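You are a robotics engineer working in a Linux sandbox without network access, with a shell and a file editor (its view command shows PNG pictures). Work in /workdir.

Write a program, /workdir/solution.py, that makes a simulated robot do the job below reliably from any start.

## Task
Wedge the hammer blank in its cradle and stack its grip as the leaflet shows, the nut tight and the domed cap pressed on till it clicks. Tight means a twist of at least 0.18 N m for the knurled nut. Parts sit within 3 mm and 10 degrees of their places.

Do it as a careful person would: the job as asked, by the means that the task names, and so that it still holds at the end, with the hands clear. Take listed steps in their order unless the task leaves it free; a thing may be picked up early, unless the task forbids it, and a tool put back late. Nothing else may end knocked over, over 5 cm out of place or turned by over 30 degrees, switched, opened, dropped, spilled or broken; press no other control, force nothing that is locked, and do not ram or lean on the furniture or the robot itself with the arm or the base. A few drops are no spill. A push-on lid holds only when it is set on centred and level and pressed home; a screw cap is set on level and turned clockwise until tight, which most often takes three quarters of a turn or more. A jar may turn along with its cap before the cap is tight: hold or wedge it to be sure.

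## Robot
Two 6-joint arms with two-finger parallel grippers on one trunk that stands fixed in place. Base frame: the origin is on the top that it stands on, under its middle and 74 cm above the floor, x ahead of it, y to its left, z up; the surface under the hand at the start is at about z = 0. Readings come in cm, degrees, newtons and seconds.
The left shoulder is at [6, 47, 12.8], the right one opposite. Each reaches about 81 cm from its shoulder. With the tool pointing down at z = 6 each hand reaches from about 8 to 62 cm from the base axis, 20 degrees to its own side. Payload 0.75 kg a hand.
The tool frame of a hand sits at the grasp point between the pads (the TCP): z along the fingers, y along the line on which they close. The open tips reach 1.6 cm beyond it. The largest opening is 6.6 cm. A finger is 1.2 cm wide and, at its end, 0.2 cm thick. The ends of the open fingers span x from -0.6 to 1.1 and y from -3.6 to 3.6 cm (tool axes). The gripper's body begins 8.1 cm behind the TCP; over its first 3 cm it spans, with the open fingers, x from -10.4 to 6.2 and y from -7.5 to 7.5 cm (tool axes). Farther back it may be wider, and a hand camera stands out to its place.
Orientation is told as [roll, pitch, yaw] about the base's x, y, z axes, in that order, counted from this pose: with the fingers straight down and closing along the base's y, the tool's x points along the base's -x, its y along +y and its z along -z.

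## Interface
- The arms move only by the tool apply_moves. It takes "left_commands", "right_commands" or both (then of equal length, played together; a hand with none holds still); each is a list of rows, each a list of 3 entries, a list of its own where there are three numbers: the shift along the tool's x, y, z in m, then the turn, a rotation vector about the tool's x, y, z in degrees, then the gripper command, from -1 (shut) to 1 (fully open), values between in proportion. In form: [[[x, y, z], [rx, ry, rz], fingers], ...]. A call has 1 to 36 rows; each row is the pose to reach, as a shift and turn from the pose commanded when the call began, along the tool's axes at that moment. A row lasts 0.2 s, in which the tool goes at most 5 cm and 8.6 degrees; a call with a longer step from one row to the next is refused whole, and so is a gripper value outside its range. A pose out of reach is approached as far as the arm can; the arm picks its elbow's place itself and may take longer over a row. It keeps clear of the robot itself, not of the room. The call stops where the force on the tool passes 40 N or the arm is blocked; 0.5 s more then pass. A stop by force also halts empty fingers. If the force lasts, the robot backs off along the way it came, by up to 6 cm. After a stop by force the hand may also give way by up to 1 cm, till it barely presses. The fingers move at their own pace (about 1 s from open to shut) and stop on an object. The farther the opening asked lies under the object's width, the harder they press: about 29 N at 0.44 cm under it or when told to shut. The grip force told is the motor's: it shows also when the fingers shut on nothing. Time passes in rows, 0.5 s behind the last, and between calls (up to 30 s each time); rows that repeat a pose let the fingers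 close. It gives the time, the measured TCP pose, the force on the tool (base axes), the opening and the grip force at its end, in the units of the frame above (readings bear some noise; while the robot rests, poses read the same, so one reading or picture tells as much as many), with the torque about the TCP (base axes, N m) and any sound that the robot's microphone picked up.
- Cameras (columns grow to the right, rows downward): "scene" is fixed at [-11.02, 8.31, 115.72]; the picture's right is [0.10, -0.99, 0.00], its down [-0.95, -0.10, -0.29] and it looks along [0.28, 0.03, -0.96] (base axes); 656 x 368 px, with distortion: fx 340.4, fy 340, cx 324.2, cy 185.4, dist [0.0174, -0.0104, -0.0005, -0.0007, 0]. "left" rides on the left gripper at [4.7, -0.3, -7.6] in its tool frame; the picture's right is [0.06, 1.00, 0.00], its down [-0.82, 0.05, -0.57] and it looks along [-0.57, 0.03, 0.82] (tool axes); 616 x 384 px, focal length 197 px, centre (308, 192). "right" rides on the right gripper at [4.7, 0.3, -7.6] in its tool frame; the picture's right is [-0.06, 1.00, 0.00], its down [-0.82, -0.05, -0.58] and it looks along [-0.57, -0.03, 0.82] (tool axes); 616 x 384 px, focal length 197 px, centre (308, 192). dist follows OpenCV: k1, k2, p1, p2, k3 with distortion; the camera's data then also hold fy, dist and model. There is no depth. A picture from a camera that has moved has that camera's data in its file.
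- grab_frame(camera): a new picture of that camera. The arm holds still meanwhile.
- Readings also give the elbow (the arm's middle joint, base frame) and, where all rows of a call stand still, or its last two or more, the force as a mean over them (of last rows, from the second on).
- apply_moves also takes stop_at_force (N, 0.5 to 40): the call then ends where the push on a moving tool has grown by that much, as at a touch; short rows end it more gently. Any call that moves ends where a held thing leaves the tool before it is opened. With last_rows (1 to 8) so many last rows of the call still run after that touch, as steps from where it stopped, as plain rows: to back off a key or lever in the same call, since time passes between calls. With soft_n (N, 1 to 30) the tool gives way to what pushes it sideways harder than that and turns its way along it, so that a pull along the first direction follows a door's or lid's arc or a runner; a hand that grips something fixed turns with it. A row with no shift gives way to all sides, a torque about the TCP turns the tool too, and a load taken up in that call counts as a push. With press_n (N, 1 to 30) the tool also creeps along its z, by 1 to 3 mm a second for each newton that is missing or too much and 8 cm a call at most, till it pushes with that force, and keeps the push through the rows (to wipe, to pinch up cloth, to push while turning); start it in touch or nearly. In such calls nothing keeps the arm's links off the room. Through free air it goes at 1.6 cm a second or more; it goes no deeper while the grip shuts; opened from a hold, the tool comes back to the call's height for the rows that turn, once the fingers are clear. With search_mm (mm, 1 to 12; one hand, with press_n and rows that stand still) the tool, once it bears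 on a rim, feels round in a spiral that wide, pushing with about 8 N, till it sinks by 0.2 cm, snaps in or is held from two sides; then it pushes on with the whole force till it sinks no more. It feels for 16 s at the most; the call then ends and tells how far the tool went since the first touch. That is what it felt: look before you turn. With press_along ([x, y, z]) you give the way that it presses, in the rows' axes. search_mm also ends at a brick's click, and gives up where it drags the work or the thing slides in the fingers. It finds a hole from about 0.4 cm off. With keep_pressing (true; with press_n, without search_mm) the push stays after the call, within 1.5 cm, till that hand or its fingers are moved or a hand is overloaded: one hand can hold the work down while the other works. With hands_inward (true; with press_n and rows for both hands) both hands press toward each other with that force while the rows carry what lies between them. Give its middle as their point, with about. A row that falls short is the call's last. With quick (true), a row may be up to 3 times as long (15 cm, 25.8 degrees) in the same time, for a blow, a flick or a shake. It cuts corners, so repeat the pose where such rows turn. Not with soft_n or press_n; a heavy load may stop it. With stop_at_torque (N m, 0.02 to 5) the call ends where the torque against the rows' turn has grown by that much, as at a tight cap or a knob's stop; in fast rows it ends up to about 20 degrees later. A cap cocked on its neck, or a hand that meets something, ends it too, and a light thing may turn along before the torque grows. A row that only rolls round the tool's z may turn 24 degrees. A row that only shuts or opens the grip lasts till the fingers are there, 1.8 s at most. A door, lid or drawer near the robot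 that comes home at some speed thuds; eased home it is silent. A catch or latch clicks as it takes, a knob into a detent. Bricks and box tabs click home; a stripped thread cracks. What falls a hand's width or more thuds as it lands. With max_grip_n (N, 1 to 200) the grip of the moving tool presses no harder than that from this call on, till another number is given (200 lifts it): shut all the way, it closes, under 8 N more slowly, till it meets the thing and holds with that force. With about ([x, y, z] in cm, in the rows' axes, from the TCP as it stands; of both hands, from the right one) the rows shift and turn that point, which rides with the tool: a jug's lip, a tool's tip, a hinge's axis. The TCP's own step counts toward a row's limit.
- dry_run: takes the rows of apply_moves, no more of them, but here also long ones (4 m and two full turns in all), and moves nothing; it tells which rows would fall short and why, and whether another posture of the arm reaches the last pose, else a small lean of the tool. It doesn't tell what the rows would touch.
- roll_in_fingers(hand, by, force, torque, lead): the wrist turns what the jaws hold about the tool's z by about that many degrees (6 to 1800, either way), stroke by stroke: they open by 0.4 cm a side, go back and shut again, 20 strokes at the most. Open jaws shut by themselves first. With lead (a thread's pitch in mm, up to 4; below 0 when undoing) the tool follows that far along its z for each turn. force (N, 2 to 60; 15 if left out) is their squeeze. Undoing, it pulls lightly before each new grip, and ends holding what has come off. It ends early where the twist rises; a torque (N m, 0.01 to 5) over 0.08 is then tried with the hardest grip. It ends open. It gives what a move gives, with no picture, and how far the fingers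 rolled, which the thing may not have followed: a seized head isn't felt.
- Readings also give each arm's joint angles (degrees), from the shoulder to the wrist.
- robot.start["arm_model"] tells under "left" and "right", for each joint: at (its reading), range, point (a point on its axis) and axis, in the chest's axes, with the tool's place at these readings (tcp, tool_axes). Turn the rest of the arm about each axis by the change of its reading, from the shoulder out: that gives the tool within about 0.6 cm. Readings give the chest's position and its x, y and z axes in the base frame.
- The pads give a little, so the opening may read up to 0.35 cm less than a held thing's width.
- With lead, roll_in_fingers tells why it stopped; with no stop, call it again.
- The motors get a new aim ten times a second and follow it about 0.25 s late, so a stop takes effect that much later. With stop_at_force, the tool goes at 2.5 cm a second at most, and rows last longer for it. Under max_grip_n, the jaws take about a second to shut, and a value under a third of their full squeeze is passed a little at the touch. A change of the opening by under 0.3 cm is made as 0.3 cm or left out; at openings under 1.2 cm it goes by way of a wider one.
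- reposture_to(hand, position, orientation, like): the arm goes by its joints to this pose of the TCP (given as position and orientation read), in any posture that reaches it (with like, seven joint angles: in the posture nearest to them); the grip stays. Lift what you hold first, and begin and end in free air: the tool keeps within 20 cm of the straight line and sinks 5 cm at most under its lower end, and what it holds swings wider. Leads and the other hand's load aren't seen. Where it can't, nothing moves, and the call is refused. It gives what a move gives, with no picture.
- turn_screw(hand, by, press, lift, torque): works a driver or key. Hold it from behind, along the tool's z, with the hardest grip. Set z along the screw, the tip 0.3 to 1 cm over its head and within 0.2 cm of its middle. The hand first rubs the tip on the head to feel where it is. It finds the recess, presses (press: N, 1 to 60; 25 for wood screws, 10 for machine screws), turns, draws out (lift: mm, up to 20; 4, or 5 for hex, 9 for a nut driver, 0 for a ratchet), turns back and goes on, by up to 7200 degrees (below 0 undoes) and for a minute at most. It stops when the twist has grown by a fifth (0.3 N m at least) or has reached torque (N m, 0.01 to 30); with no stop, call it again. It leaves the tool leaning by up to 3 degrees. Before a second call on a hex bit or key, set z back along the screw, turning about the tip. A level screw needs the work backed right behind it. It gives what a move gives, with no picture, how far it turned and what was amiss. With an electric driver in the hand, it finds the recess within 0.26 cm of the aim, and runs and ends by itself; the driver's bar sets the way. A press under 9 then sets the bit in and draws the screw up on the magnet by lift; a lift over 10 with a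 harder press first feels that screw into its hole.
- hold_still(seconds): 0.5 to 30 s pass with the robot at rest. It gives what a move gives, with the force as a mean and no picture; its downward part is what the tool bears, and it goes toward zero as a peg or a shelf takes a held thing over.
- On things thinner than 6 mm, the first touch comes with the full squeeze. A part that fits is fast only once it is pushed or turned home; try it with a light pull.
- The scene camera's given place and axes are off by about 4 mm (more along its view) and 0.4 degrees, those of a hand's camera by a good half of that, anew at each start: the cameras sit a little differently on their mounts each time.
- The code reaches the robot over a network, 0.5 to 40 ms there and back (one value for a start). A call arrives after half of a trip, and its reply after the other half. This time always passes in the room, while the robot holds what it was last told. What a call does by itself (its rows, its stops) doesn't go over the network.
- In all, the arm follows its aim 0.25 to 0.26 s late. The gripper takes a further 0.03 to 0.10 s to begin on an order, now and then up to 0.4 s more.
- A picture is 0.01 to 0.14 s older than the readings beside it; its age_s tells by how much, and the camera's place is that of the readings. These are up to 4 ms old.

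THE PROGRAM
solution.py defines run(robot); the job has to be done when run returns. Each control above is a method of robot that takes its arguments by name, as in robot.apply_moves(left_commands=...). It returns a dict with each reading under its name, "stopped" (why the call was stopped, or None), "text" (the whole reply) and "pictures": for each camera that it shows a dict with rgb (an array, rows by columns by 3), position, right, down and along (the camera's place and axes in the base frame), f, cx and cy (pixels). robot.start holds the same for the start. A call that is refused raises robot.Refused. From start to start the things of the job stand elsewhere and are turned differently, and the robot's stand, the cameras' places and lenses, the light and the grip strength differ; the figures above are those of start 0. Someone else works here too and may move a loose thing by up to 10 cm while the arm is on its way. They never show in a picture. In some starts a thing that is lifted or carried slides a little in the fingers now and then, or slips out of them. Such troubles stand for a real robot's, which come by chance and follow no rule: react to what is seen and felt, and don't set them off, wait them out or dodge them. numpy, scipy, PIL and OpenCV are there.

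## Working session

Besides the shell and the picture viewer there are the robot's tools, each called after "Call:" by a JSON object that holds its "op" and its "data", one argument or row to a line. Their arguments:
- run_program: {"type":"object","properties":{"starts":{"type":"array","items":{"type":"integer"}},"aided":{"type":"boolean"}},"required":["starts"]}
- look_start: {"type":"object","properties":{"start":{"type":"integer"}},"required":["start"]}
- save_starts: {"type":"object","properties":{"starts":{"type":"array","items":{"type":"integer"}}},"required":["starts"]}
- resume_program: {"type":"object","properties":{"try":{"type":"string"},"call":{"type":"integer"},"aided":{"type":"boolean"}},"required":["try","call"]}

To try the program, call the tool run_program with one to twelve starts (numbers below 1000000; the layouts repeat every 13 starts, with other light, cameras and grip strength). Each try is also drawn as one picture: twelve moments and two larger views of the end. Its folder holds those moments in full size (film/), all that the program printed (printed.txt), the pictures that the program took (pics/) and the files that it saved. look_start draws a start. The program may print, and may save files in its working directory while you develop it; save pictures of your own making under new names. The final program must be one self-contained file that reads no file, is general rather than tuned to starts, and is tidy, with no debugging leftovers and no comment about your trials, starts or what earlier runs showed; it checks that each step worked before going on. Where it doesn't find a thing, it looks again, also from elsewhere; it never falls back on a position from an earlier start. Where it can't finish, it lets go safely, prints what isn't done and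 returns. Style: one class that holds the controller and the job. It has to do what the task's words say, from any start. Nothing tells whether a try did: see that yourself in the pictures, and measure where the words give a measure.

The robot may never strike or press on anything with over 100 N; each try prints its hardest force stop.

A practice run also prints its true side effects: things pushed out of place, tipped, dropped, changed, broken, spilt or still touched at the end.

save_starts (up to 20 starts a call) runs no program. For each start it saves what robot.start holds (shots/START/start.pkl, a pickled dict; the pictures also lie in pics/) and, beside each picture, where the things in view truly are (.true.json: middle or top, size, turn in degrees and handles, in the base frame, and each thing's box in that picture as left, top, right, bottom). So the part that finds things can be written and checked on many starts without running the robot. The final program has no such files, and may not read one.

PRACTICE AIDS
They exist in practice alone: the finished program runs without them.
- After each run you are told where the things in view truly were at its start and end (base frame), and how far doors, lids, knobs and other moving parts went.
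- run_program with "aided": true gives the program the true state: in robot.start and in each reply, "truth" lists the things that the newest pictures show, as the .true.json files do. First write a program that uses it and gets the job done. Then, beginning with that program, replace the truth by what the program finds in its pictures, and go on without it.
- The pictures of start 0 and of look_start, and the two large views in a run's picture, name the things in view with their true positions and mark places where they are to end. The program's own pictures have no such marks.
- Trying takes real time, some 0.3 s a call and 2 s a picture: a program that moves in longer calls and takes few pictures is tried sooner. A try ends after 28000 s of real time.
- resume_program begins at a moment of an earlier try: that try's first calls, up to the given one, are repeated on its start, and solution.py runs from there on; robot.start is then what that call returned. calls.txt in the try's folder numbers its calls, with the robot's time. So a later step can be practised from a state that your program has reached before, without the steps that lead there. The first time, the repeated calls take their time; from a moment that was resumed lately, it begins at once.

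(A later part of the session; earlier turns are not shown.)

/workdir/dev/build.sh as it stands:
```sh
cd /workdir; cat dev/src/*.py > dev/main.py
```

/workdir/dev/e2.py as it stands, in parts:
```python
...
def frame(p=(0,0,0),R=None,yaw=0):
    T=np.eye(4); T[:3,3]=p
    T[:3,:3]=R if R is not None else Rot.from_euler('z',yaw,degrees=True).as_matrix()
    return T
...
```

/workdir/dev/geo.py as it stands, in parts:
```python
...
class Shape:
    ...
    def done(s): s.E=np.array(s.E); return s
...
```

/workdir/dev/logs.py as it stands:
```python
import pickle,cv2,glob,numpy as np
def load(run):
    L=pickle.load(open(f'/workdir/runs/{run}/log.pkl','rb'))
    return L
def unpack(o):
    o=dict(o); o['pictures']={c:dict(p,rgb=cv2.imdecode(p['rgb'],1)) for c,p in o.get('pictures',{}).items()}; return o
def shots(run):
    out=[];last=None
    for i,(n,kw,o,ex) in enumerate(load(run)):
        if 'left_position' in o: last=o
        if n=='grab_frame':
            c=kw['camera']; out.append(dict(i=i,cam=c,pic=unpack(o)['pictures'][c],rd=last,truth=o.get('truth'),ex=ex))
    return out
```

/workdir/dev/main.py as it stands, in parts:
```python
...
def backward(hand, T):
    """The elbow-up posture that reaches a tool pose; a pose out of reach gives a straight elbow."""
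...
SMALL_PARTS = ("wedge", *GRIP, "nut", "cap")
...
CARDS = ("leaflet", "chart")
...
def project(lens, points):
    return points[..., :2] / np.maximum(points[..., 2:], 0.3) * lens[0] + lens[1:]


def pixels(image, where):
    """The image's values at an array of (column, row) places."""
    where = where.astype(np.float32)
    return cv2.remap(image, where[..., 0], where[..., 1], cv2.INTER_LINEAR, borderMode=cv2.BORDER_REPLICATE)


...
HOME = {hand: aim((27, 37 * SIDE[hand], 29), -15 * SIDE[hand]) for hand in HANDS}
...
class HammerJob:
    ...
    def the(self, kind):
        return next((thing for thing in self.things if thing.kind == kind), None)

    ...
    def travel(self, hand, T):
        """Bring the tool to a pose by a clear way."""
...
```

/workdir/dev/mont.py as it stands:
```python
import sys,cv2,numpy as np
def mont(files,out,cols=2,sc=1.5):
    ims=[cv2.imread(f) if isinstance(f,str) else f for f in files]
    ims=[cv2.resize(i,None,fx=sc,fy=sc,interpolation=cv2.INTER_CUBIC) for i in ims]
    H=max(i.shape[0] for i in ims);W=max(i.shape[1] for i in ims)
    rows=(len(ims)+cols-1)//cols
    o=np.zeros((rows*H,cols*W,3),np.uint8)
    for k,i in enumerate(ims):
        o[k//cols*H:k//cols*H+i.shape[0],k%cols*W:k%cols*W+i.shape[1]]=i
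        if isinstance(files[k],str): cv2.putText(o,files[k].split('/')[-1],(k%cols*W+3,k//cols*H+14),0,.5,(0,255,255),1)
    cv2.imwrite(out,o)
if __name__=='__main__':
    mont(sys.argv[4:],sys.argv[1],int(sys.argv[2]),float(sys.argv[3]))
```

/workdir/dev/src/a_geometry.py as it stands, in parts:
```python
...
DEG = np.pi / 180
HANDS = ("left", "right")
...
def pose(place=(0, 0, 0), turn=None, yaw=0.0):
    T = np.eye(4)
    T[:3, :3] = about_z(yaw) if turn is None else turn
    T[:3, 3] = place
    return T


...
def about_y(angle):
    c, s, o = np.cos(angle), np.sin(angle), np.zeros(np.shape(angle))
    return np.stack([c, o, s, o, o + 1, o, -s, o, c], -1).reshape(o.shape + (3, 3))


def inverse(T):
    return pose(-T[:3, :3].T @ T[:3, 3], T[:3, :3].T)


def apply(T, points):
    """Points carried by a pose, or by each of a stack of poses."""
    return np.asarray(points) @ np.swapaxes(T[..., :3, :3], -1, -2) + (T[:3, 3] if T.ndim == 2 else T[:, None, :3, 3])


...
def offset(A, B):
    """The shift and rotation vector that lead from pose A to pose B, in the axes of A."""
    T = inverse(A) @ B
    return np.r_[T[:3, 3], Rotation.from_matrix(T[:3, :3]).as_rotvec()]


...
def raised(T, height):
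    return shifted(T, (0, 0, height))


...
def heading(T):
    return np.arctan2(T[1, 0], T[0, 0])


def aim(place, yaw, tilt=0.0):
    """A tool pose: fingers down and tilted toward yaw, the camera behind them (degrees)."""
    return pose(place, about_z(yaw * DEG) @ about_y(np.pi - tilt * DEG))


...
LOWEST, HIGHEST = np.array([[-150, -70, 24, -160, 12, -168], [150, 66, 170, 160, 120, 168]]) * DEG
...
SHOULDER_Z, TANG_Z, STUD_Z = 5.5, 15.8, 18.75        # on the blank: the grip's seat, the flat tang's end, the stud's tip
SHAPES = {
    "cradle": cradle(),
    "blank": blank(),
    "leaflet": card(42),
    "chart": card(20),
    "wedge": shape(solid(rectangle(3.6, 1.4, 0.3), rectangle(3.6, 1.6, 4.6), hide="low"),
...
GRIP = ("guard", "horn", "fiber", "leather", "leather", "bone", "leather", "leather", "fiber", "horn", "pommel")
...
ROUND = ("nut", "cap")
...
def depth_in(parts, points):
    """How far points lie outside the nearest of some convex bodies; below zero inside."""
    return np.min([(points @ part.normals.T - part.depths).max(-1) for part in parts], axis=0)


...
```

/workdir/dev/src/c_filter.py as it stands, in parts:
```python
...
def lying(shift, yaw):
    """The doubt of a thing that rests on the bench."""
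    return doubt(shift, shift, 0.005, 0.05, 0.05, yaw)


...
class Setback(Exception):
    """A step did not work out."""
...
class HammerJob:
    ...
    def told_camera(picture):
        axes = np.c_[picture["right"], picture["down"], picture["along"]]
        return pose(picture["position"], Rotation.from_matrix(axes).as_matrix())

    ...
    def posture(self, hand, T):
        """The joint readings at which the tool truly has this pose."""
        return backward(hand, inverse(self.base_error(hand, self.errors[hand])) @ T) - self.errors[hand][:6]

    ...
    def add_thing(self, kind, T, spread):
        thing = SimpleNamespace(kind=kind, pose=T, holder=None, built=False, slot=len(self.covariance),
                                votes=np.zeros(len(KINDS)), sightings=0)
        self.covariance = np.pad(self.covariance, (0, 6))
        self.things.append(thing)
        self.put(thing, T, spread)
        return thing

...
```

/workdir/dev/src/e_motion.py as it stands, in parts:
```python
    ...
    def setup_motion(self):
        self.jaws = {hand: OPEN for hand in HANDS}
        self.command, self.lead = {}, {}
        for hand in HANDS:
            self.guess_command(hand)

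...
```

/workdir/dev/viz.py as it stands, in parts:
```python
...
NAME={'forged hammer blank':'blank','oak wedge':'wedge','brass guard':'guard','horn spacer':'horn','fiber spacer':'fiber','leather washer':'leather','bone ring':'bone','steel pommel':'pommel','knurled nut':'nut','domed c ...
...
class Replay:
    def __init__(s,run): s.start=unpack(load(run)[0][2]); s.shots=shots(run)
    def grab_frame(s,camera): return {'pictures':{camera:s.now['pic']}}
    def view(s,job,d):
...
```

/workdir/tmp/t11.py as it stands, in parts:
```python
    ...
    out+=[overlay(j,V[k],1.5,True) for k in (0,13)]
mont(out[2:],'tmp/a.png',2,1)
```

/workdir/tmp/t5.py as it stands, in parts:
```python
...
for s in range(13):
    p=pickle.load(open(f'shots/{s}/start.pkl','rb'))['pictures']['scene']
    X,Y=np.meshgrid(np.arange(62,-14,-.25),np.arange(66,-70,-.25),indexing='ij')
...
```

```bash
cd /workdir && cat > dev/src/f_plan.py <<'E'
    # ------------------------------------------------------------ choosing hand and grasp

    def berths(self, thing):
        """Poses in which the thing's trip may end, and how far above them it has to come down from."""
        cradle, blank = self.the("cradle"), self.the("blank")
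        if thing.kind == "blank":
            base, rise = cradle.pose @ pose((0, 0, FLOOR_Z)), 4.0
        elif thing.kind == "wedge":
            base, rise = cradle.pose @ pose((0, NOTCH_Y, FLOOR_Z + 0.4)), 3.2
        else:
            height = max(self.seat_height(), STUD_Z - 6)
            base, rise = blank.pose @ pose((0, 0, height)), STUD_Z + 1.5 - height
        return [base @ pose(yaw=yaw * DEG) for yaw in range(0, 360, 15 if thing.kind in ROUND else 180)], rise

    def seat_height(self):
        """The height of the stack's top on the blank."""
        return SHOULDER_Z + sum(SHAPES[thing.kind].size[2] for thing in self.things if thing.built and thing.kind in GRIP + ("nut",))

    def strain(self, hand, T, rise, opening, ignore=()):
        """How awkward it is to come down to a tool pose and leave again; infinite where it cannot be done."""
        postures = np.array([self.posture(hand, raised(T, height)) for height in np.linspace(0, rise, 4)])
        slack = np.minimum(postures - LOWEST, HIGHEST - postures).min(0)
        if slack.min() < 0 or abs(np.diff(postures, axis=0)).max() > 30 * DEG:
            return np.inf
        if any(hand == banned and abs(posture - postures[0]).max() < 8 * DEG for banned, posture in self.awkward):
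            return np.inf
        spare = self.room(hand, postures, opening, ignore=ignore)
        if spare.min() < 0 or spare[-1] < 0.4:
            return np.inf
        return (np.clip(1 - slack / (20 * DEG), 0, 1) ** 2).sum() + np.clip(1 - spare.min() / 0.3, 0, 1) * 0.3 + (3 - spare[-1]) * 0.15

    def ways_to_take(self, thing, T):
        """Hands and grasps that can take the thing from a pose, with their strain."""
        ways = []
        for hand, grasp in product(HANDS, grasps(thing.kind, T)):
            strain = self.strain(hand, T @ grasp.pose, grasp.rise, grasp.opening, [thing])
            if np.isfinite(strain):
                ways.append(SimpleNamespace(hand=hand, grasp=grasp, strain=strain + grasp.strain))
        return sorted(ways, key=lambda way: way.strain)

    def ways_to_fit(self, thing):
        """Hands and grasps that can bring the thing to its berth, with their strain."""
        ways, (berths, rise) = [], self.berths(thing)
        for hand, berth in product(HANDS, berths):
            for grasp in grasps(thing.kind, berth):
                strain = self.strain(hand, berth @ grasp.pose, rise, grasp.width + RELEASE, [thing])
                if np.isfinite(strain):
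                    ways.append(SimpleNamespace(hand=hand, grasp=grasp, berth=berth, strain=strain + grasp.strain))
        return sorted(ways, key=lambda way: way.strain)

    def free_spots(self, thing):
        """Places on the bench where the thing can be set down with room for the fingers, nearest the cradle first."""
        spots = np.array(list(product(np.arange(4, 29, 3.0), np.arange(-33, 34, 3.0), [0.5])))
        room = np.hypot(spots[:, 0], spots[:, 1]) - 8
        for other in self.things:
            if other is not thing and other.holder is None:
                room = np.minimum(room, depth_in(SHAPES[other.kind].solids, apply(inverse(other.pose), spots)))
        spots = spots[room > SHAPES[thing.kind].size[0] / 2 + 2.5]
        return spots[np.argsort(np.linalg.norm(spots - self.the("cradle").pose[:3, 3], axis=1))] * [1, 1, 0]

    def plan_trip(self, thing):
        """The next trip of a thing: to its berth if one grasp suits both ends, else to a spot from which one does."""
        fits, trips = self.ways_to_fit(thing), []
        for way in fits[:60]:
            for turned in same_poses(thing.kind, thing.pose):
                if (turned @ way.grasp.pose)[2, 2] < -0.3:
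                    strain = self.strain(way.hand, turned @ way.grasp.pose, way.grasp.rise, way.grasp.opening, [thing])
                    turn = np.linalg.norm(offset(turned, way.berth)[3:])
                    trips.append(SimpleNamespace(hand=way.hand, grasp=way.grasp, start=turned, end=way.berth, last=True,
                                                 strain=way.strain + strain + 0.1 * turn))
        best = min(trips, key=lambda trip: trip.strain, default=None)
        if best is not None and best.strain < 3:
            return best
        trips = [best] if best is not None and np.isfinite(best.strain) else []
        takes, spots = self.ways_to_take(thing, thing.pose), self.free_spots(thing)
        for way, spot, turn in product(fits[:4], spots[::2][:40], (0, -30, 30)):
            rest = pose(spot, yaw=heading(way.berth) + turn * DEG)
            second = way.strain + self.strain(way.hand, rest @ way.grasp.pose, way.grasp.rise, way.grasp.opening, [thing])
            if second > min([trip.strain - 1.2 for trip in trips] + [99]):
                continue
            for take, end in product(takes[:8], same_poses(thing.kind, rest)[::6 if thing.kind in ROUND else 1]):
                if (end @ take.grasp.pose)[2, 2] < -0.3:
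                    first = take.strain + self.strain(take.hand, end @ take.grasp.pose, 4, take.grasp.width + RELEASE, [thing])
                    trips.append(SimpleNamespace(hand=take.hand, grasp=take.grasp, start=thing.pose, end=end, last=False,
                                                 strain=1.2 + second + 0.3 * first))
        best = min(trips, key=lambda trip: trip.strain, default=None)
        if best is None or not np.isfinite(best.strain):
            raise Setback(f"no grasp brings the {thing.kind} to its place")
        return best

E
python - <<'E'
p='/workdir/dev/src/a_geometry.py'; s=open(p).read()
s+='''# ---------------------------------------------------------------- grasps

FLOOR_Z, NOTCH_Y = 0.4, 2.12            # in the cradle: the pocket's floor and the middle of the wedge
RELEASE = 0.7                           # how much wider than a thing the fingers open to let it go


def same_poses(kind, T):
    """The poses that cannot be told from this one."""
    return [T @ pose(yaw=yaw * DEG) for yaw in range(0, 360, 15 if kind in ROUND else 180)]


def grasps(kind, T):
    """Ways to hold a thing, as tool poses in its frame."""
    size, ways = SHAPES[kind].size, []

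    def add(x, z, yaw, tilt, width, strain, rise):
        ways.append(SimpleNamespace(pose=aim((x, 0, z), yaw, tilt) @ pose((0, 0, -1.1)), width=width,
                                    opening=width + 1.6, strain=strain, rise=rise))

    if kind == "blank":
        for tilt in (-15, 0, 15, 30):
            add(0, 13.8, 0, tilt, 0.58, abs(tilt) / 40, 6.5)
    elif kind == "wedge":
        for tilt in (-55, -50, -45, -40, -30, -15, 0, 15, 30, 40, 45, 50, 55, 60):
            add(0, 3.7, 90, tilt, 3.6, abs(tilt) / 150, 4)
            for x in (0, 1.2, 1.5):
                add(-x * np.sign(tilt), 3.7, 0, tilt, 1.56, abs(tilt) / 150 + x / 10, 4)
    else:
        for tilt in {"nut": (0,), "cap": (0, 10, 20)}.get(kind, (-20, -10, 0, 10, 20, 30)):
            z = 0.15 + 0.5 * np.cos(tilt * DEG) + 0.6 * abs(np.sin(tilt * DEG))
            add(0, z, 0, tilt, size[1], abs(tilt - (0 if kind in ROUND else 12)) / 50, 4.5)
    return ways


'''
open(p,'w').write(s)
p='/workdir/dev/src/f_plan.py'; s=open(p).read()
s=s.replace('''        return [base @ pose(yaw=yaw * DEG) for yaw in range(0, 360, 15 if thing.kind in ROUND else 180)], rise''','''        return same_poses(thing.kind, base), rise''')
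s=s.replace('''        for hand, grasp in product(HANDS, grasps(thing.kind, T)):
            strain = self.strain(hand, T @ grasp.pose, grasp.rise, grasp.opening, [thing])
            if np.isfinite(strain):
                ways.append(SimpleNamespace(hand=hand, grasp=grasp, strain=strain + grasp.strain))''','''        for hand, turned, grasp in product(HANDS, same_poses(thing.kind, T), grasps(thing.kind, T)):
            strain = self.strain(hand, turned @ grasp.pose, grasp.rise, grasp.opening, [thing])
            if np.isfinite(strain):
                ways.append(SimpleNamespace(hand=hand, grasp=grasp, start=turned, strain=strain + grasp.strain))''').replace("start=thing.pose, end=end","start=take.start, end=end")
open(p,'w').write(s)
p='/workdir/dev/src/e_motion.py'; s=open(p).read()
s=s.replace("        self.command, self.lead = {}, {}\n","        self.command, self.lead = {}, {}\n        self.awkward = []\n")
open(p,'w').write(s)
E
sh dev/build.sh
cat > tmp/cards.py <<'E'
# rough cradle / card places per layout from the scene pictures (offline planner tests only)
import sys;sys.path.insert(0,'dev')
from viz import *
import pickle
out=[]
for s in range(13):
    st=pickle.load(open(f'shots/{s}/start.pkl','rb')); p=st['pictures']['scene']
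    C=HammerJob.told_camera(p); X,Y=np.meshgrid(np.arange(55,-8,-.2),np.arange(55,-55,-.2),indexing='ij')
    w=project(np.array([p['f'],p['cx']-.5,p['cy']-.5]),apply(inverse(C),np.dstack([X,Y,0*X])))
    im=(255*(pixels(p['rgb'],w)[:,:,::-1]/255.)**.7).astype(np.uint8).copy()
    for y in range(-50,51,10):
        for x in range(0,51,10): cv2.circle(im,(int((55-y)*5),int((55-x)*5)),1,(0,0,255),-1)
    cv2.putText(im,str(s),(3,20),0,.7,(0,255,255),2); out.append(im)
mont(out,'tmp/a.png',3,1)
E
python tmp/cards.py
```

```text
(no output)
```

View /workdir/tmp/a.png

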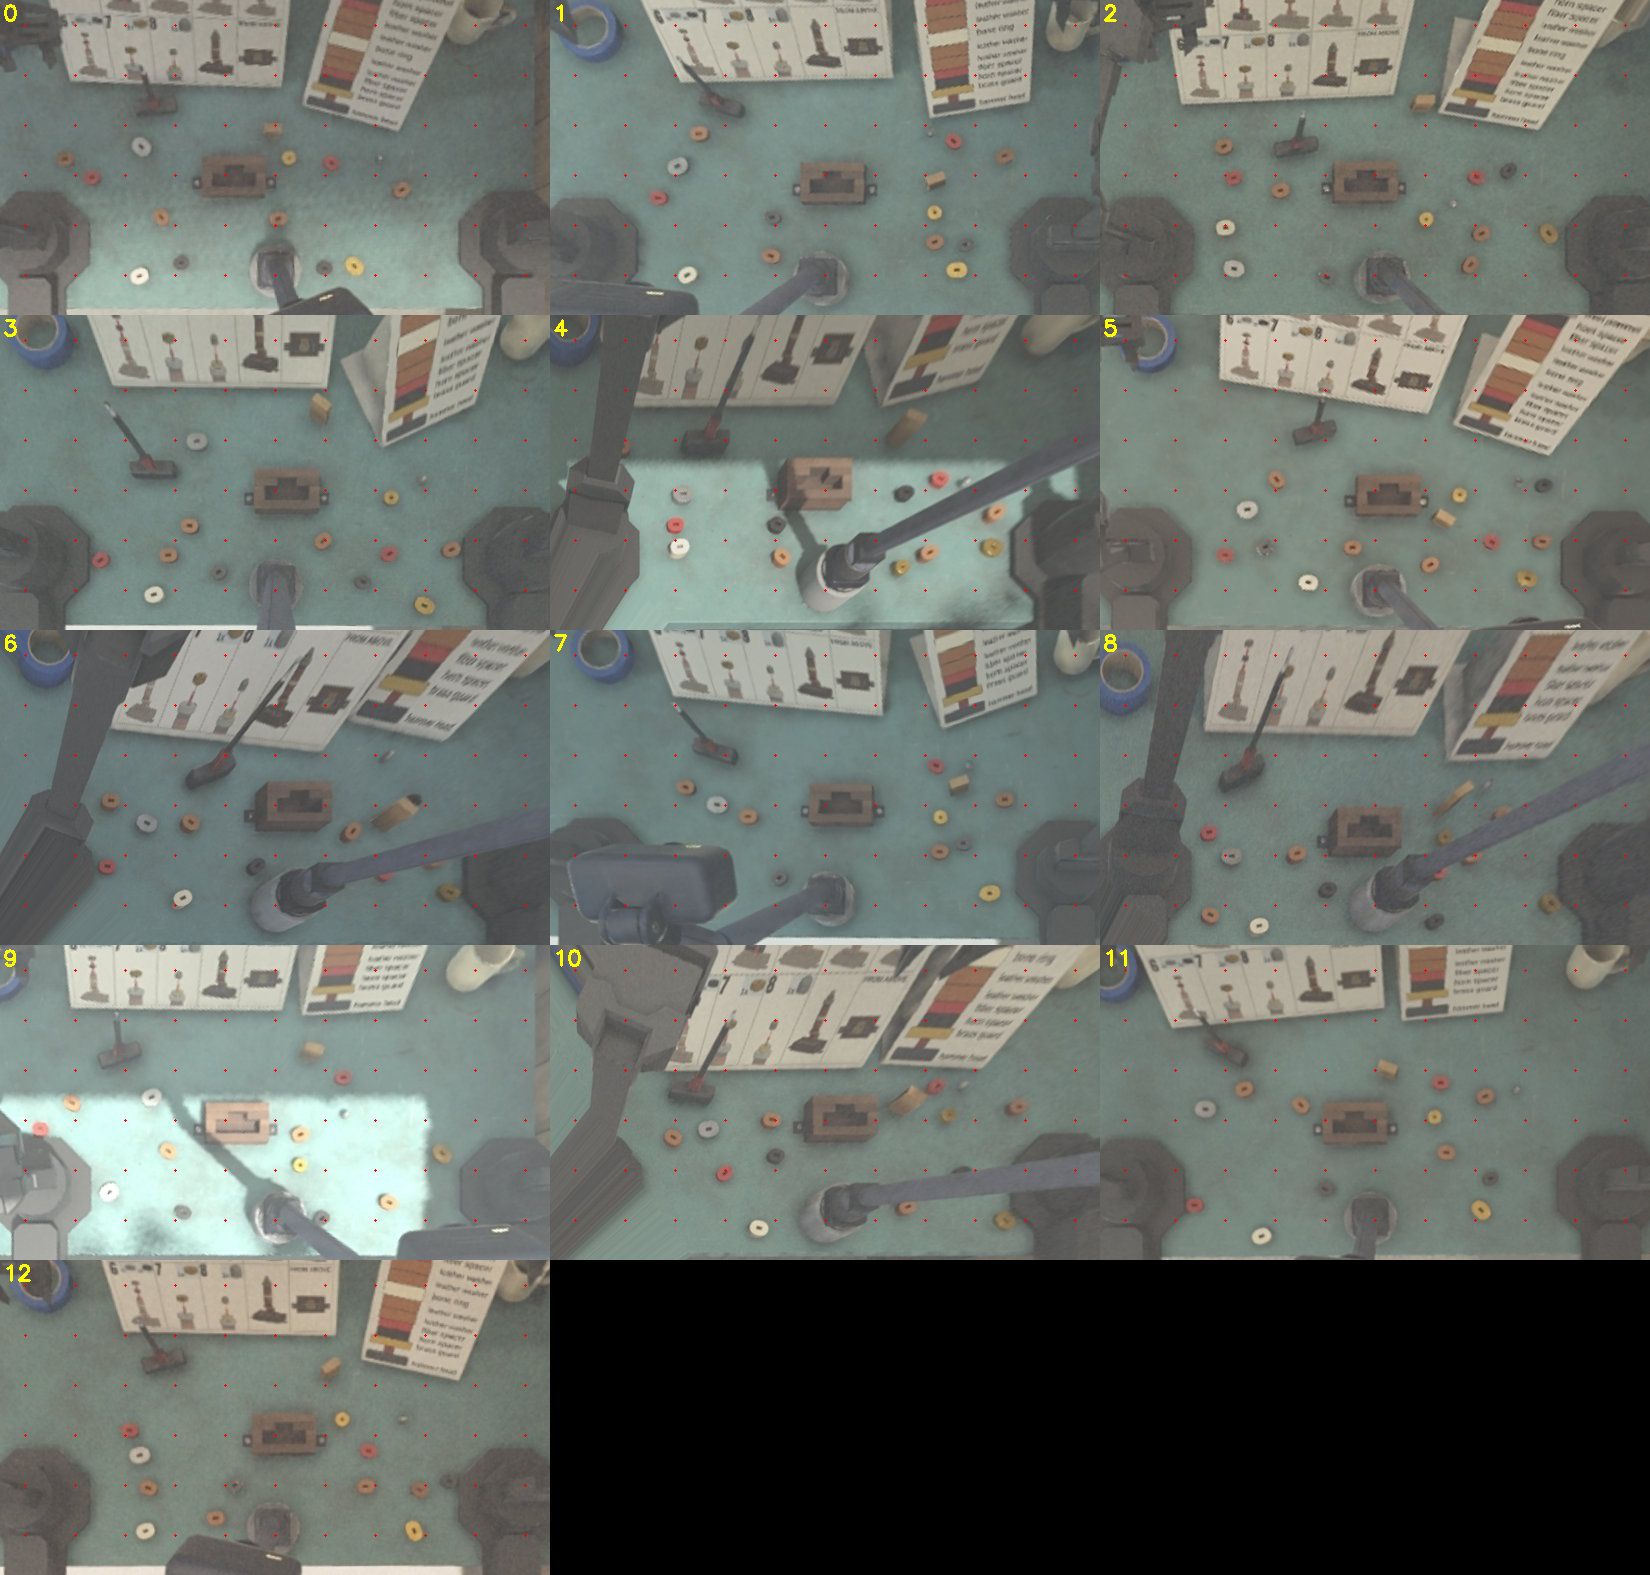

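```bash
cd /workdir && cat > dev/offline.py <<'E'
import sys;sys.path.insert(0,'/workdir/dev')
from viz import *
import pickle,json,glob,time
PX={0:((70,86),(281,87),(303,106),(401,130),(234,176)),1:((132,81),(342,78),(380,116),(480,109),(283,183)),2:((82,103),(293,95),(340,114),(439,128),(267,181)),3:((112,71),(328,73),(383,130),(473,90),(287,176)),4:((78,93),(288,89),(333,91),(428,65),(268,170)),5:((120,62),(330,97),(354,107),(448,139),(288,178)),6:((112,100),(320,122),(348,88),(445,110),(291,177)),7:((122,68),(333,85),(393,97),(487,63),(291,173)),8:((105,101),(315,106),(347,129),(447,126),(264,201)),9:((70,64),(283,66),(303,69),(404,64),(236,177)),10:((103,124),(313,122),(332,118),(432,123),(288,175)),11:((72,83),(284,62),(302,76),(403,65),(256,177)),12:((124,71),(336,73),(363,100),(460,120),(283,172))}
def truth_pose(t):
    k=NAME[t['name']]; c=np.array(t['centre'],float); y=t['yaw']*DEG
    if k in CARDS: return pose((c[0],c[1],0),yaw=y+np.pi/2)@pose((-9.65,0,0))
    return pose((c[0],c[1],0),yaw=y)
def layout(s,cls=HammerJob):
    class R: start=pickle.load(open(f'/workdir/shots/{s}/start.pkl','rb'))
    j=cls(R); P=[55-np.array(p[::-1])/5 for p in PX[s%13]]
    for k,a,b in (('leaflet',P[0],P[1]),('chart',P[2],P[3])):
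        d=a-b; j.add_thing(k,pose((*(a+b)/2,0),yaw=np.arctan2(d[1],d[0])-np.pi/2),lying(.1,1))
    j.add_thing('cradle',pose((P[4][0]-1.2,P[4][1],0),yaw=-np.pi/2),lying(.1,1))
    T={}
    for f in glob.glob(f'/workdir/shots/{s}/pics/*.true.json'):
        for t in json.load(open(f))['things']: T[(t['name'],tuple(t['centre']))]=t
    for t in T.values():
        if NAME.get(t['name']) not in (None,)+CARDS: j.add_thing(NAME[t['name']],truth_pose(t),lying(.1,1))
    return j
def setpose(j,h,T):
    j.reply=dict(j.reply); j.reply[h+'_position']=T[:3,3]; j.reply[h+'_orientation']=Rotation.from_matrix(T[:3,:3]@about_y(np.pi).T).as_euler('xyz',degrees=True)
def tilt(g): z=g.pose[:3,2]; x=g.pose[:3,0]; return round(np.degrees(np.arctan2(-x[2],-z[2])))
E
cat > tmp/t12.py <<'E'
import sys;sys.path.insert(0,'dev')
from offline import *
for s in map(int,sys.argv[1:]):
    j=layout(s); t0=time.time(); out=[]
    for h in HANDS: setpose(j,h,HOME[h])
    for k in ('blank',)+SMALL_PARTS:
        th=next((t for t in j.things if t.kind==k and not t.built),None)
        if th is None: out.append(k+'?'); continue
        txt=k[:3]
        for _ in range(3):
            try: tr=j.plan_trip(th)
            except Setback as e: txt+=' FAIL(%d fits,%d takes)'%(len(j.ways_to_fit(th)),len(j.ways_to_take(th,th.pose))); th.pose=j.berths(th)[0][0]; break
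            txt+=' %s%d/%.1f'%(tr.hand[0].upper(),tilt(tr.grasp),tr.strain); th.pose=tr.end
            if k=='wedge' and tr.last: txt+=' w%.1f '%tr.grasp.width+str((j.posture(tr.hand,tr.end@tr.grasp.pose)/DEG).round())
            if tr.last: break
        if k not in('blank','wedge'): th.pose=j.the('blank').pose@pose((0,0,j.seat_height()))
        th.built=True; out.append(txt)
    print(s,'%.0fs'%(time.time()-t0),' | '.join(out),flush=True)
E
export OMP_NUM_THREADS=1; (python tmp/t12.py 0 1 2 3 4 5 6 > tmp/o1 2>&1 &  python tmp/t12.py 7 8 9 10 11 12 > tmp/o2 2>&1; wait); cat tmp/o1 tmp/o2
```

```text
0 8s bla L0/0.0 | wed L0/1.8 L-40/0.5 w3.6 [-54.  33.  84. -31.  89. -46.] | gua R20/0.5 | hor L10/0.4 | fib R20/0.6 | lea L10/0.4 | lea FAIL(14 fits,0 takes) | bon L10/0.7 | lea R20/0.7 | lea L10/0.6 | fib L10/1.2 | hor R-20/2.1 | pom L10/0.4 | nut FAIL(0 fits,38 takes) | cap FAIL(0 fits,52 takes)
1 4s bla L0/0.0 | wed R55/1.1 w3.6 [  56.   50.   61.   44.  103. -128.] | gua R-10/1.3 | hor L10/0.6 | fib R20/0.8 | lea L10/0.3 | lea R0/0.6 | bon L10/0.8 | lea R10/0.3 | lea L30/1.6 | fib L20/1.3 | hor R-10/1.7 | pom L10/0.6 | nut FAIL(0 fits,22 takes) | cap FAIL(0 fits,0 takes)
2 7s bla L0/0.0 | wed R-40/1.2 w3.6 [61. 49. 55. 34. 97. 59.] | gua R30/1.6 | hor FAIL(16 fits,0 takes) | fib R10/0.4 | lea L10/0.4 | lea R10/0.4 | bon L-20/1.8 | lea R10/0.5 | lea L10/0.4 | fib L0/0.8 | hor R10/0.5 | pom L-20/1.7 | nut FAIL(0 fits,26 takes) | cap FAIL(0 fits,70 takes)
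3 9s bla L0/0.1 | wed R0/1.8 R-40/0.6 w3.6 [58. 42. 68. 33. 94. 53.] | gua R20/0.7 | hor L20/0.6 | fib R10/0.7 | lea L0/0.7 | lea R20/0.9 | bon L10/0.7 | lea FAIL(16 fits,0 takes) | lea L10/0.4 | fib L30/2.2 | hor R10/0.5 | pom L10/0.3 | nut FAIL(0 fits,22 takes) | cap FAIL(0 fits,58 takes)
4 5s bla L0/0.0 | wed L45/1.2 w3.6 [-56.  48.  59. -36. 100. 127.] | gua FAIL(16 fits,0 takes) | hor L10/0.5 | fib R10/0.4 | lea L10/0.4 | lea R10/0.6 | bon L-20/1.5 | lea R30/1.1 | lea L-20/1.4 | fib L-20/1.6 | hor R10/0.4 | pom L10/0.7 | nut FAIL(0 fits,17 takes) | cap FAIL(0 fits,54 takes)
5 4s bla L0/0.0 | wed R-40/0.6 w3.6 [58. 42. 69. 33. 93. 52.] | gua R20/1.5 | hor L0/0.9 | fib R0/0.7 | lea L10/0.4 | lea R30/1.0 | bon L20/0.8 | lea R-20/2.0 | lea L30/2.1 | fib L-20/2.0 | hor R10/0.8 | pom L0/1.0 | nut FAIL(0 fits,22 takes) | cap FAIL(0 fits,48 takes)
6 8s bla L0/0.0 | wed FAIL(0 fits,58 takes) | gua R30/1.6 | hor FAIL(16 fits,0 takes) | fib R0/0.6 | lea L20/0.7 | lea R10/0.6 | bon L10/0.4 | lea R-20/1.7 | lea L10/0.5 | fib FAIL(16 fits,0 takes) | hor R10/0.5 | pom L10/0.6 | nut? | cap FAIL(0 fits,46 takes)
7 6s bla L0/0.0 | wed R0/1.7 R-40/0.6 w3.6 [57. 42. 69. 33. 93. 51.] | gua R-20/1.7 | hor L30/1.0 | fib R10/0.4 | lea L10/0.4 | lea R0/0.5 | bone? | lea R10/0.7 | lea L10/0.3 | fiber? | hor R-10/1.1 | pom L10/0.3 | nut FAIL(0 fits,22 takes) | cap FAIL(0 fits,66 takes)
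8 8s bla L0/0.1 | wed R-40/0.8 w3.6 [65. 46. 61. 36. 92. 60.] | gua FAIL(10 fits,0 takes) | hor FAIL(10 fits,0 takes) | fib R20/0.7 | lea L-20/2.2 | lea R10/0.4 | bon L0/0.5 | lea R0/0.6 | lea L10/0.6 | fib L20/2.0 | hor FAIL(10 fits,0 takes) | pom L-20/2.2 | nut FAIL(0 fits,22 takes) | cap FAIL(0 fits,23 takes)
9 10s bla L0/0.0 | wed L15/1.8 L-40/0.6 w3.6 [-54.  34.  84. -32.  89. -46.] | gua R-20/2.0 | hor L10/0.4 | fib R20/0.5 | lea L10/0.4 | lea L10/0.5 | bon L30/1.7 | lea R20/1.3 | lea L10/0.5 | fib FAIL(14 fits,0 takes) | hor FAIL(14 fits,0 takes) | pom L10/0.4 | nut FAIL(0 fits,0 takes) | cap FAIL(0 fits,72 takes)
10 6s bla L0/0.2 | wed FAIL(0 fits,21 takes) | gua FAIL(16 fits,0 takes) | hor L10/0.3 | fib R20/0.8 | lea L20/0.9 | lea R10/0.5 | bon L20/0.8 | lea R10/0.5 | lea L10/0.6 | fib L10/0.8 | hor R-10/1.4 | pom L10/0.6 | nut FAIL(0 fits,22 takes) | cap FAIL(0 fits,15 takes)
11 9s bla L0/0.0 | wed L0/1.7 L-40/0.6 w3.6 [-57.  40.  73. -33.  92. -51.] | gua R10/0.6 | hor L-20/1.3 | fib R10/0.3 | lea L10/0.4 | lea R10/0.3 | bon L10/0.4 | lea R10/0.4 | lea L20/0.9 | fib FAIL(16 fits,0 takes) | hor R10/1.1 | pom L20/0.5 | nut FAIL(0 fits,22 takes) | cap FAIL(0 fits,65 takes)
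12 7s bla L0/0.0 | wed R45/1.1 w3.6 [  56.   47.   61.   36.   99. -127.] | gua R30/0.9 | hor FAIL(16 fits,0 takes) | fib R10/0.3 | lea L10/0.9 | lea R10/0.3 | bon L10/0.6 | lea R-20/1.5 | lea L-20/1.8 | fib L10/0.8 | hor FAIL(16 fits,0 takes) | pom L0/1.0 | nut FAIL(0 fits,19 takes) | cap FAIL(0 fits,63 takes)
```

```bash
cd /workdir && cat > tmp/t13.py <<'E'
import sys;sys.path.insert(0,'dev')
from offline import *
for s in range(13):
    j=layout(s)
    for h in HANDS: setpose(j,h,HOME[h])
    for th in j.things:
        if th.kind in CARDS+('cradle',): continue
        if j.ways_to_take(th,th.pose): continue
        best=[]
        for h,tu,g in product(HANDS,same_poses(th.kind,th.pose),grasps(th.kind,th.pose)):
            P=np.array([j.posture(h,raised(tu@g.pose,z)) for z in (0,g.rise)])
            sl=np.minimum(P-LOWEST,HIGHEST-P).min()/DEG
            keep=j.things; r=j.room(h,P,g.opening,ignore=[th]); j.things=[]; r2=j.room(h,P,g.opening); j.things=keep
            best.append((min(r.min(),sl/5),h[0],tilt(g),r.round(1),r2.round(1),(P[0]/DEG).round()))
        b=max(best,key=lambda b:b[0]); print(s,th.kind,th.pose[:2,3],round(heading(th.pose)/DEG),*b[1:])
E
python tmp/t13.py; python - <<'E'
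import pickle
s=pickle.load(open('/workdir/shots/0/start.pkl','rb'))
print([(j['range']) for j in s['arm_model']['left']['joints']] if 'joints' in s['arm_model']['left'] else s['arm_model']['left'])
E
```

```text
0 leather [10.6 -0.8] -78 r 30 [-0.4 -0.3] [-0.4 -0.3] [ 79.  17. 116.  31.  22. -49.]
1 cap [ 29.3 -21. ] -110 r 20 [-0.   0.7] [0.2 3. ] [ 50.   2. 134.  -9.  24.  18.]
2 horn [ 0.2 10.4] -102 l 20 [-2.7 -0.9] [-2.7 -0.9] [-98.   6. 130.  -3.  25.   6.]
3 leather [  7.8 -34.2] -71 r 20 [-0.3 -2. ] [-0.3 -2. ] [ 92. -11. 150.  -7.  60. 167.]
4 guard [  7.3 -32.8] -115 r -20 [ 0.3 -0.3] [ 0.3 -0.3] [ 78.  -8. 147.   5.  60.  10.]
6 horn [7.7 4.5] -52 r 30 [-2.6 -2.4] [-2.6 -2.4] [ 79.  28.  97.  36.  40. -74.]
6 fiber [ 7.6 33.8] -94 l -20 [ 0.2 -1.2] [ 0.2 -1.2] [-87. -10. 149.   3.  61.   5.]
8 guard [  0.4 -34.7] -140 r 30 [ 0.2 -1.1] [ 0.2 -1.1] [  83.   -8.  152.   23.   61. -153.]
8 horn [3.1 9.6] -92 l 20 [-3.2 -1.5] [-3.2 -1.5] [-95.   6. 129.   2.  25.  -5.]
8 horn [ -3.3 -11.7] -71 r 20 [-0.7  0.4] [-0.7  0.4] [104.   5. 131.   4.  24.  -9.]
9 fiber [18.  46.9] -96 l 20 [-1.6 -1.6] [-1.6 -1.6] [ 29. -22. 159. -20.  56. 138.]
9 horn [ 0.1 -9.1] -51 r -20 [-0.6  0.4] [-0.6  0.4] [ 92.   9. 125.  23.  32. 126.]
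9 nut [10.7 -4.7] -104 l 0 [-0.3 -0.2] [-0.3 -0.2] [-85.  40.  70.   0.  70. -26.]
10 guard [ -0.9 -35.3] -134 r 30 [ 0.2 -1.1] [ 0.2 -1.1] [  89.   -8.  152.   23.   61. -153.]
11 fiber [ 3.2 34.7] -91 l -20 [ 0.3 -1.8] [ 0.3 -1.8] [-99. -11. 150.  -3.  61.  -6.]
12 horn [9.  7.8] -47 l 30 [-1.2 -1. ] [-1.2 -1. ] [-78.  35.  85. -15.  87. 154.]
12 horn [  9.7 -34.6] -103 r -20 [ 0.2 -1.2] [ 0.2 -1.2] [ 75. -10. 149.  -1.  61.  -2.]
{'at': [15.01, -18.04, 0.0, 104.57, -0.03, 94.57, 14.85], 'range': [[-175.0, 175.0], [-104.0, 70.0], [0.0, 0.0], [2.0, 178.0], [-175.0, 175.0], [-105.0, 126.0], [-175.0, 175.0]], 'point': [[6.0, 47.0, -4.8], [6.0, 47.0, 0.0], [6.0, 47.0, 0.0], [2.49, 47.94, 30.37], [21.78, 42.77, 31.59], [31.42, 40.18, 32.19], [31.23, 40.24, 21.72]], 'axis': [[0.0, 0.0, -1.0], [0.2591, 0.9659, 0.0], [0.0, 0.0, 0.0], [0.2591, 0.9659, 0.0], [-0.9641, 0.2586, -0.0606], [0.259, 0.9659, 0.0006], [0.0182, -0.0055, 0.9998]], 'slides': [False, False, False, False, False, False, False], 'tcp': [31.06, 40.29, 12.22], 'tool_axes': [[-0.9998, 0.002, 0.0174], [0.0021, 1.0, 0.0054], [-0.0174, 0.0055, -0.9998]]}
```

```bash
cd /workdir && cat > dev/e3.py <<'E'

class Dev(HammerJob):
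    def main(s):
        s.travel('right',HOME['right']); s.travel('left',HOME['left'])
        h='left'; first=True
        def scan(name,poses,vals,via):
            nonlocal first
            rows=[]
            for T in via+poses:
                st=offset(s.command[h],T); rows.append([list(st[:3]/100),list(st[3:]/DEG),2*4.4/6.6-1])
            try: o=s.robot.dry_run(**{h+'_commands':rows})
            except s.robot.Refused: return
            r=s.room(h,np.array([backward(h,T) for T in poses]),4.4)
            k=np.argmax(r<0) if (r<0).any() else -1
            print(name,'mine<0 at',vals[k] if k>=0 else None,'row',k+len(via)+1,'|',o['text'][:260].replace('\n',' '))
        for yaw,t,z in ((-90,0,2),(-90,20,2),(-90,30,2),(-90,40,2),(0,0,2),(0,0,8),(-45,0,2),(60,0,2),(-90,0,12)):
            ys=np.arange(20,5,-.5)
            scan(f'post yaw{yaw} t{t} z{z}',[aim((1,y,z),yaw,t) for y in ys],ys,[aim((15,25,15),yaw/2,0)])
        for yaw,t,z in ((0,0,2),(-90,0,2),(0,-20,2),(0,0,7),(-45,0,2)):
            xs=np.arange(26,11,-.5)
            scan(f'base yaw{yaw} t{t} z{z}',[aim((x,47,z),yaw,t) for x in xs],xs,[aim((28,44,15),yaw/2,0)])
        for yaw,t,z in ((-90,0,2),(-90,-20,2),(-90,20,2),(-130,0,2)):
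            ys=np.arange(27,42,.5)
            scan(f'baseY yaw{yaw} t{t} z{z}',[aim((6,y,z),yaw,t) for y in ys],ys,[aim((15,25,15),yaw/2,0)])
        for x,y,z,yaw,t in ((14,16,14,-120,20),(16,8,12,-160,30),(6,20,10,-100,30)):
            s.travel(h,aim((x+3,y+3,24),yaw,0)); s.robot.grab_frame(camera=h)
E
sh dev/build.sh; cat dev/main.py dev/e3.py dev/harness.py > solution.py; python -c "import solution"; python dev/mont.py tmp/a.png 4 0.7 shots/{0..12}/pics/000_scene.png
```

```text
(no output)
```

View /workdir/tmp/a.png

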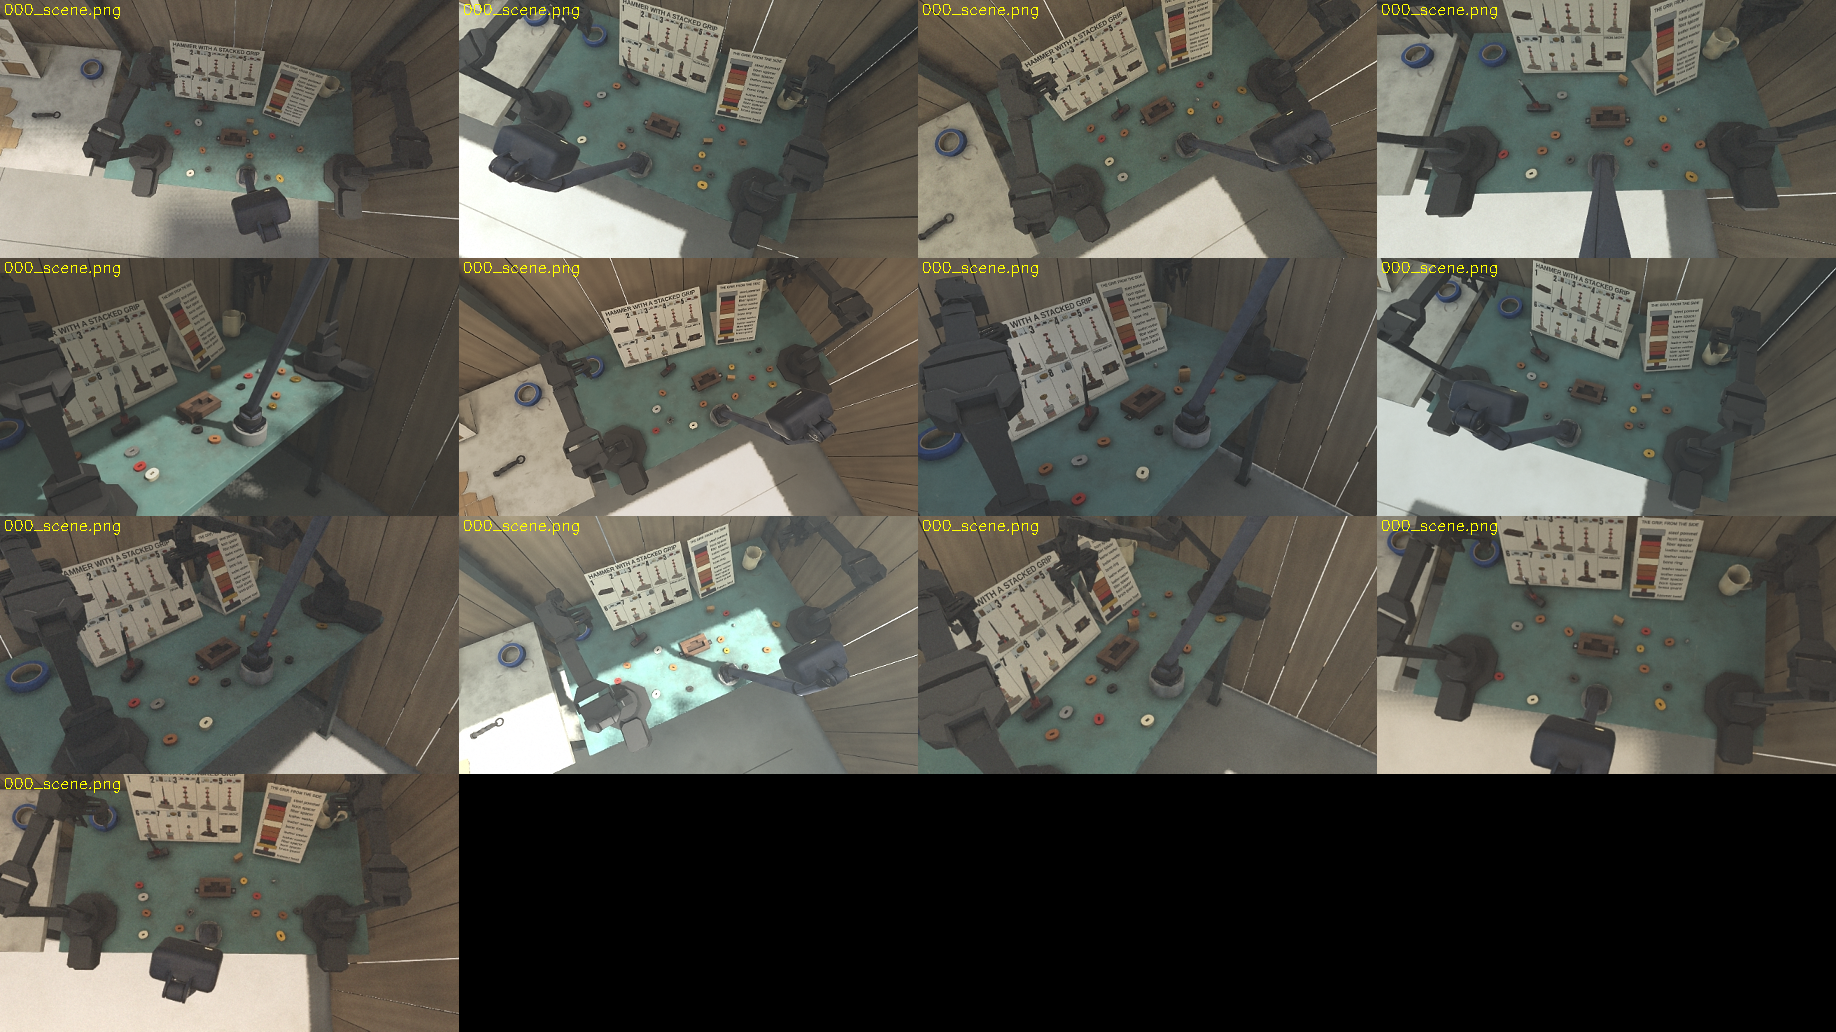

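Call:
{"op": "run_program", "data": {
  "starts": [0]
}}

```text
start 0: the program ran to its end; ended at 17 s after 26 calls; force stops 0; side effects: none; picture: runs/007_start0/film.png
truly, at the start (base frame, cm): forged hammer blank middle [32.8, 23.6, 9.4], turned -85.0 degrees; oak wedge middle [27.5, 0.5, 2.3], turned -88.0 degrees; brass guard middle [1.3, -15.9, 0.4], turned -136.0 degrees; horn spacer middle [1.9, 18.5, 0.5], turned -65.0 degrees; fiber spacer middle [21.9, -11.4, 0.4], turned -127.0 degrees; leather washer middle [22.6, 41.6, 0.6], turned -90.0 degrees; leather washer middle [10.6, -0.8, 0.6], turned -78.0 degrees; bone ring middle [-0.7, 26.7, 0.6], turned -66.0 degrees; leather washer middle [16.4, -25.2, 0.6], turned -62.0 degrees; leather washer middle [11.1, 22.4, 0.6], turned -142.0 degrees; fiber spacer middle [19.0, 36.3, 0.4], turned -75.0 degrees; horn spacer middle [0.9, -10.0, 0.5], turned -97.0 degrees; steel pommel middle [25.0, 26.4, 0.5], turned -134.0 degrees; knurled nut middle [22.7, -2.9, 0.6], turned -61.0 degrees; domed cap middle [22.6, -20.9, 0.8], turned -70.0 degrees; mug middle [49.0, -39.5, 4.8], turned -99.0 degrees
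truly, at the end (base frame, cm): forged hammer blank middle [32.8, 23.6, 9.4], turned -85.0 degrees; oak wedge middle [27.5, 0.5, 2.3], turned -88.0 degrees; brass guard middle [1.3, -15.9, 0.4], turned -136.0 degrees; horn spacer middle [1.9, 18.5, 0.5], turned -65.0 degrees; fiber spacer middle [21.9, -11.4, 0.4], turned -127.0 degrees; leather washer middle [10.6, -0.8, 0.6], turned -78.0 degrees; bone ring middle [-0.7, 26.7, 0.6], turned -66.0 degrees; leather washer middle [16.4, -25.2, 0.6], turned -62.0 degrees; leather washer middle [11.1, 22.4, 0.6], turned -142.0 degrees; horn spacer middle [0.9, -10.0, 0.5], turned -97.0 degrees; steel pommel middle [25.0, 26.4, 0.5], turned -134.0 degrees; knurled nut middle [22.7, -2.9, 0.6], turned -61.0 degrees; domed cap middle [22.6, -20.9, 0.8], turned -70.0 degrees; grip chart middle [40.1, -17.6, 13.3], turned -105.0 degrees; mug middle [49.0, -39.5, 4.8], turned -99.0 degrees; leaflet middle [47.3, 19.3, 13.3], turned -92.0 degrees
ase yaw0 t0 z2 mine<0 at 18.5 row 17 | left hand would fall short: row 16, 17, 18, 19, 20, 21, 22, 23, 24, 25, 26, 27, 28, 29, 30, 31 (row 16: the arm would meet the robot's body; short by 0.8 cm and 0.0 degrees; no clear posture reaches the last pose from here)
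base yaw-90 t0 z2 mine<0 at 19.5 row 15 | left hand would fall short: row 9, 10, 11, 12, 13, 14, 15, 16, 17, 18, 19, 20, 21, 22, 23, 24, 25, 26, 27, 28, 29, 30, 31 (row 9: the arm would meet the robot's body; short by 0.8 cm and 0.0 degrees; no clear posture reaches the last pose from here)
base yaw0 t-20 z2 mine<0 at 16.5 row 21 | left hand would fall short: row 19, 20, 21, 22, 23, 24, 25, 26, 27, 28, 29, 30, 31 (row 19: the arm would meet the robot's body; short by 0.6 cm and 0.0 degrees; no clear posture reaches the last pose from here)
base yaw0 t0 z7 mine<0 at 18.5 row 17 | left hand would fall short: row 18, 19, 20, 21, 22, 23, 24, 25, 26, 27, 28, 29, 30, 31 (row 18: the arm would meet the robot's body; short by 0.5 cm and 0.0 degrees; no clear posture reaches the last pose from here)
base yaw-45 t0 z2 mine<0 at 19.0 row 16 | left hand would fall short: row 9, 10, 11, 12, 13, 14, 15, 16, 17, 18, 19, 20, 21, 22, 23, 24, 25, 26, 27, 28, 29, 30, 31 (row 9: the arm would meet the robot's body; short by 0.6 cm and 0.0 degrees; no clear posture reaches the last pose from here)
baseY yaw-90 t0 z2 mine<0 at 28.5 row 5 | left hand would fall short: row 16, 17, 18, 19, 20, 21, 22, 23, 24, 25, 26, 27, 28, 29, 30, 31 (row 16: the arm would meet the robot's body; short by 0.6 cm and 0.0 degrees; no clear posture reaches the last pose from here)
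baseY yaw-90 t-20 z2 mine<0 at 36.5 row 21 | left hand would fall short: row 19, 20, 21, 22, 23, 24, 25, 26, 27, 28, 29, 30, 31 (row 19: the arm would meet the robot's body; short by 0.4 cm and 0.0 degrees; no clear posture reaches the last pose from here)
baseY yaw-90 t20 z2 mine<0 at 27.0 row 2 | left hand would fall short: row 4, 5, 6, 7, 8, 9, 10, 11, 12, 13, 14, 15, 16, 17, 18, 19, 20, 21, 22, 23, 24, 25, 26, 27, 28, 29, 30, 31 (row 4: the arm would meet the robot's body; short by 0.8 cm and 0.0 degrees; no clear posture reaches the last pose from h
baseY yaw-130 t0 z2 mine<0 at 28.5 row 5 | left hand would fall short: row 9, 10, 11, 12, 13, 14, 15, 16, 17, 18, 19, 20, 21, 22, 23, 24, 25, 26, 27, 28, 29, 30, 31 (row 9: the arm would meet the robot's body; short by 0.6 cm and 0.0 degrees; no clear posture reaches the last pose from here)
calls 26 real 18 cpu 1
```

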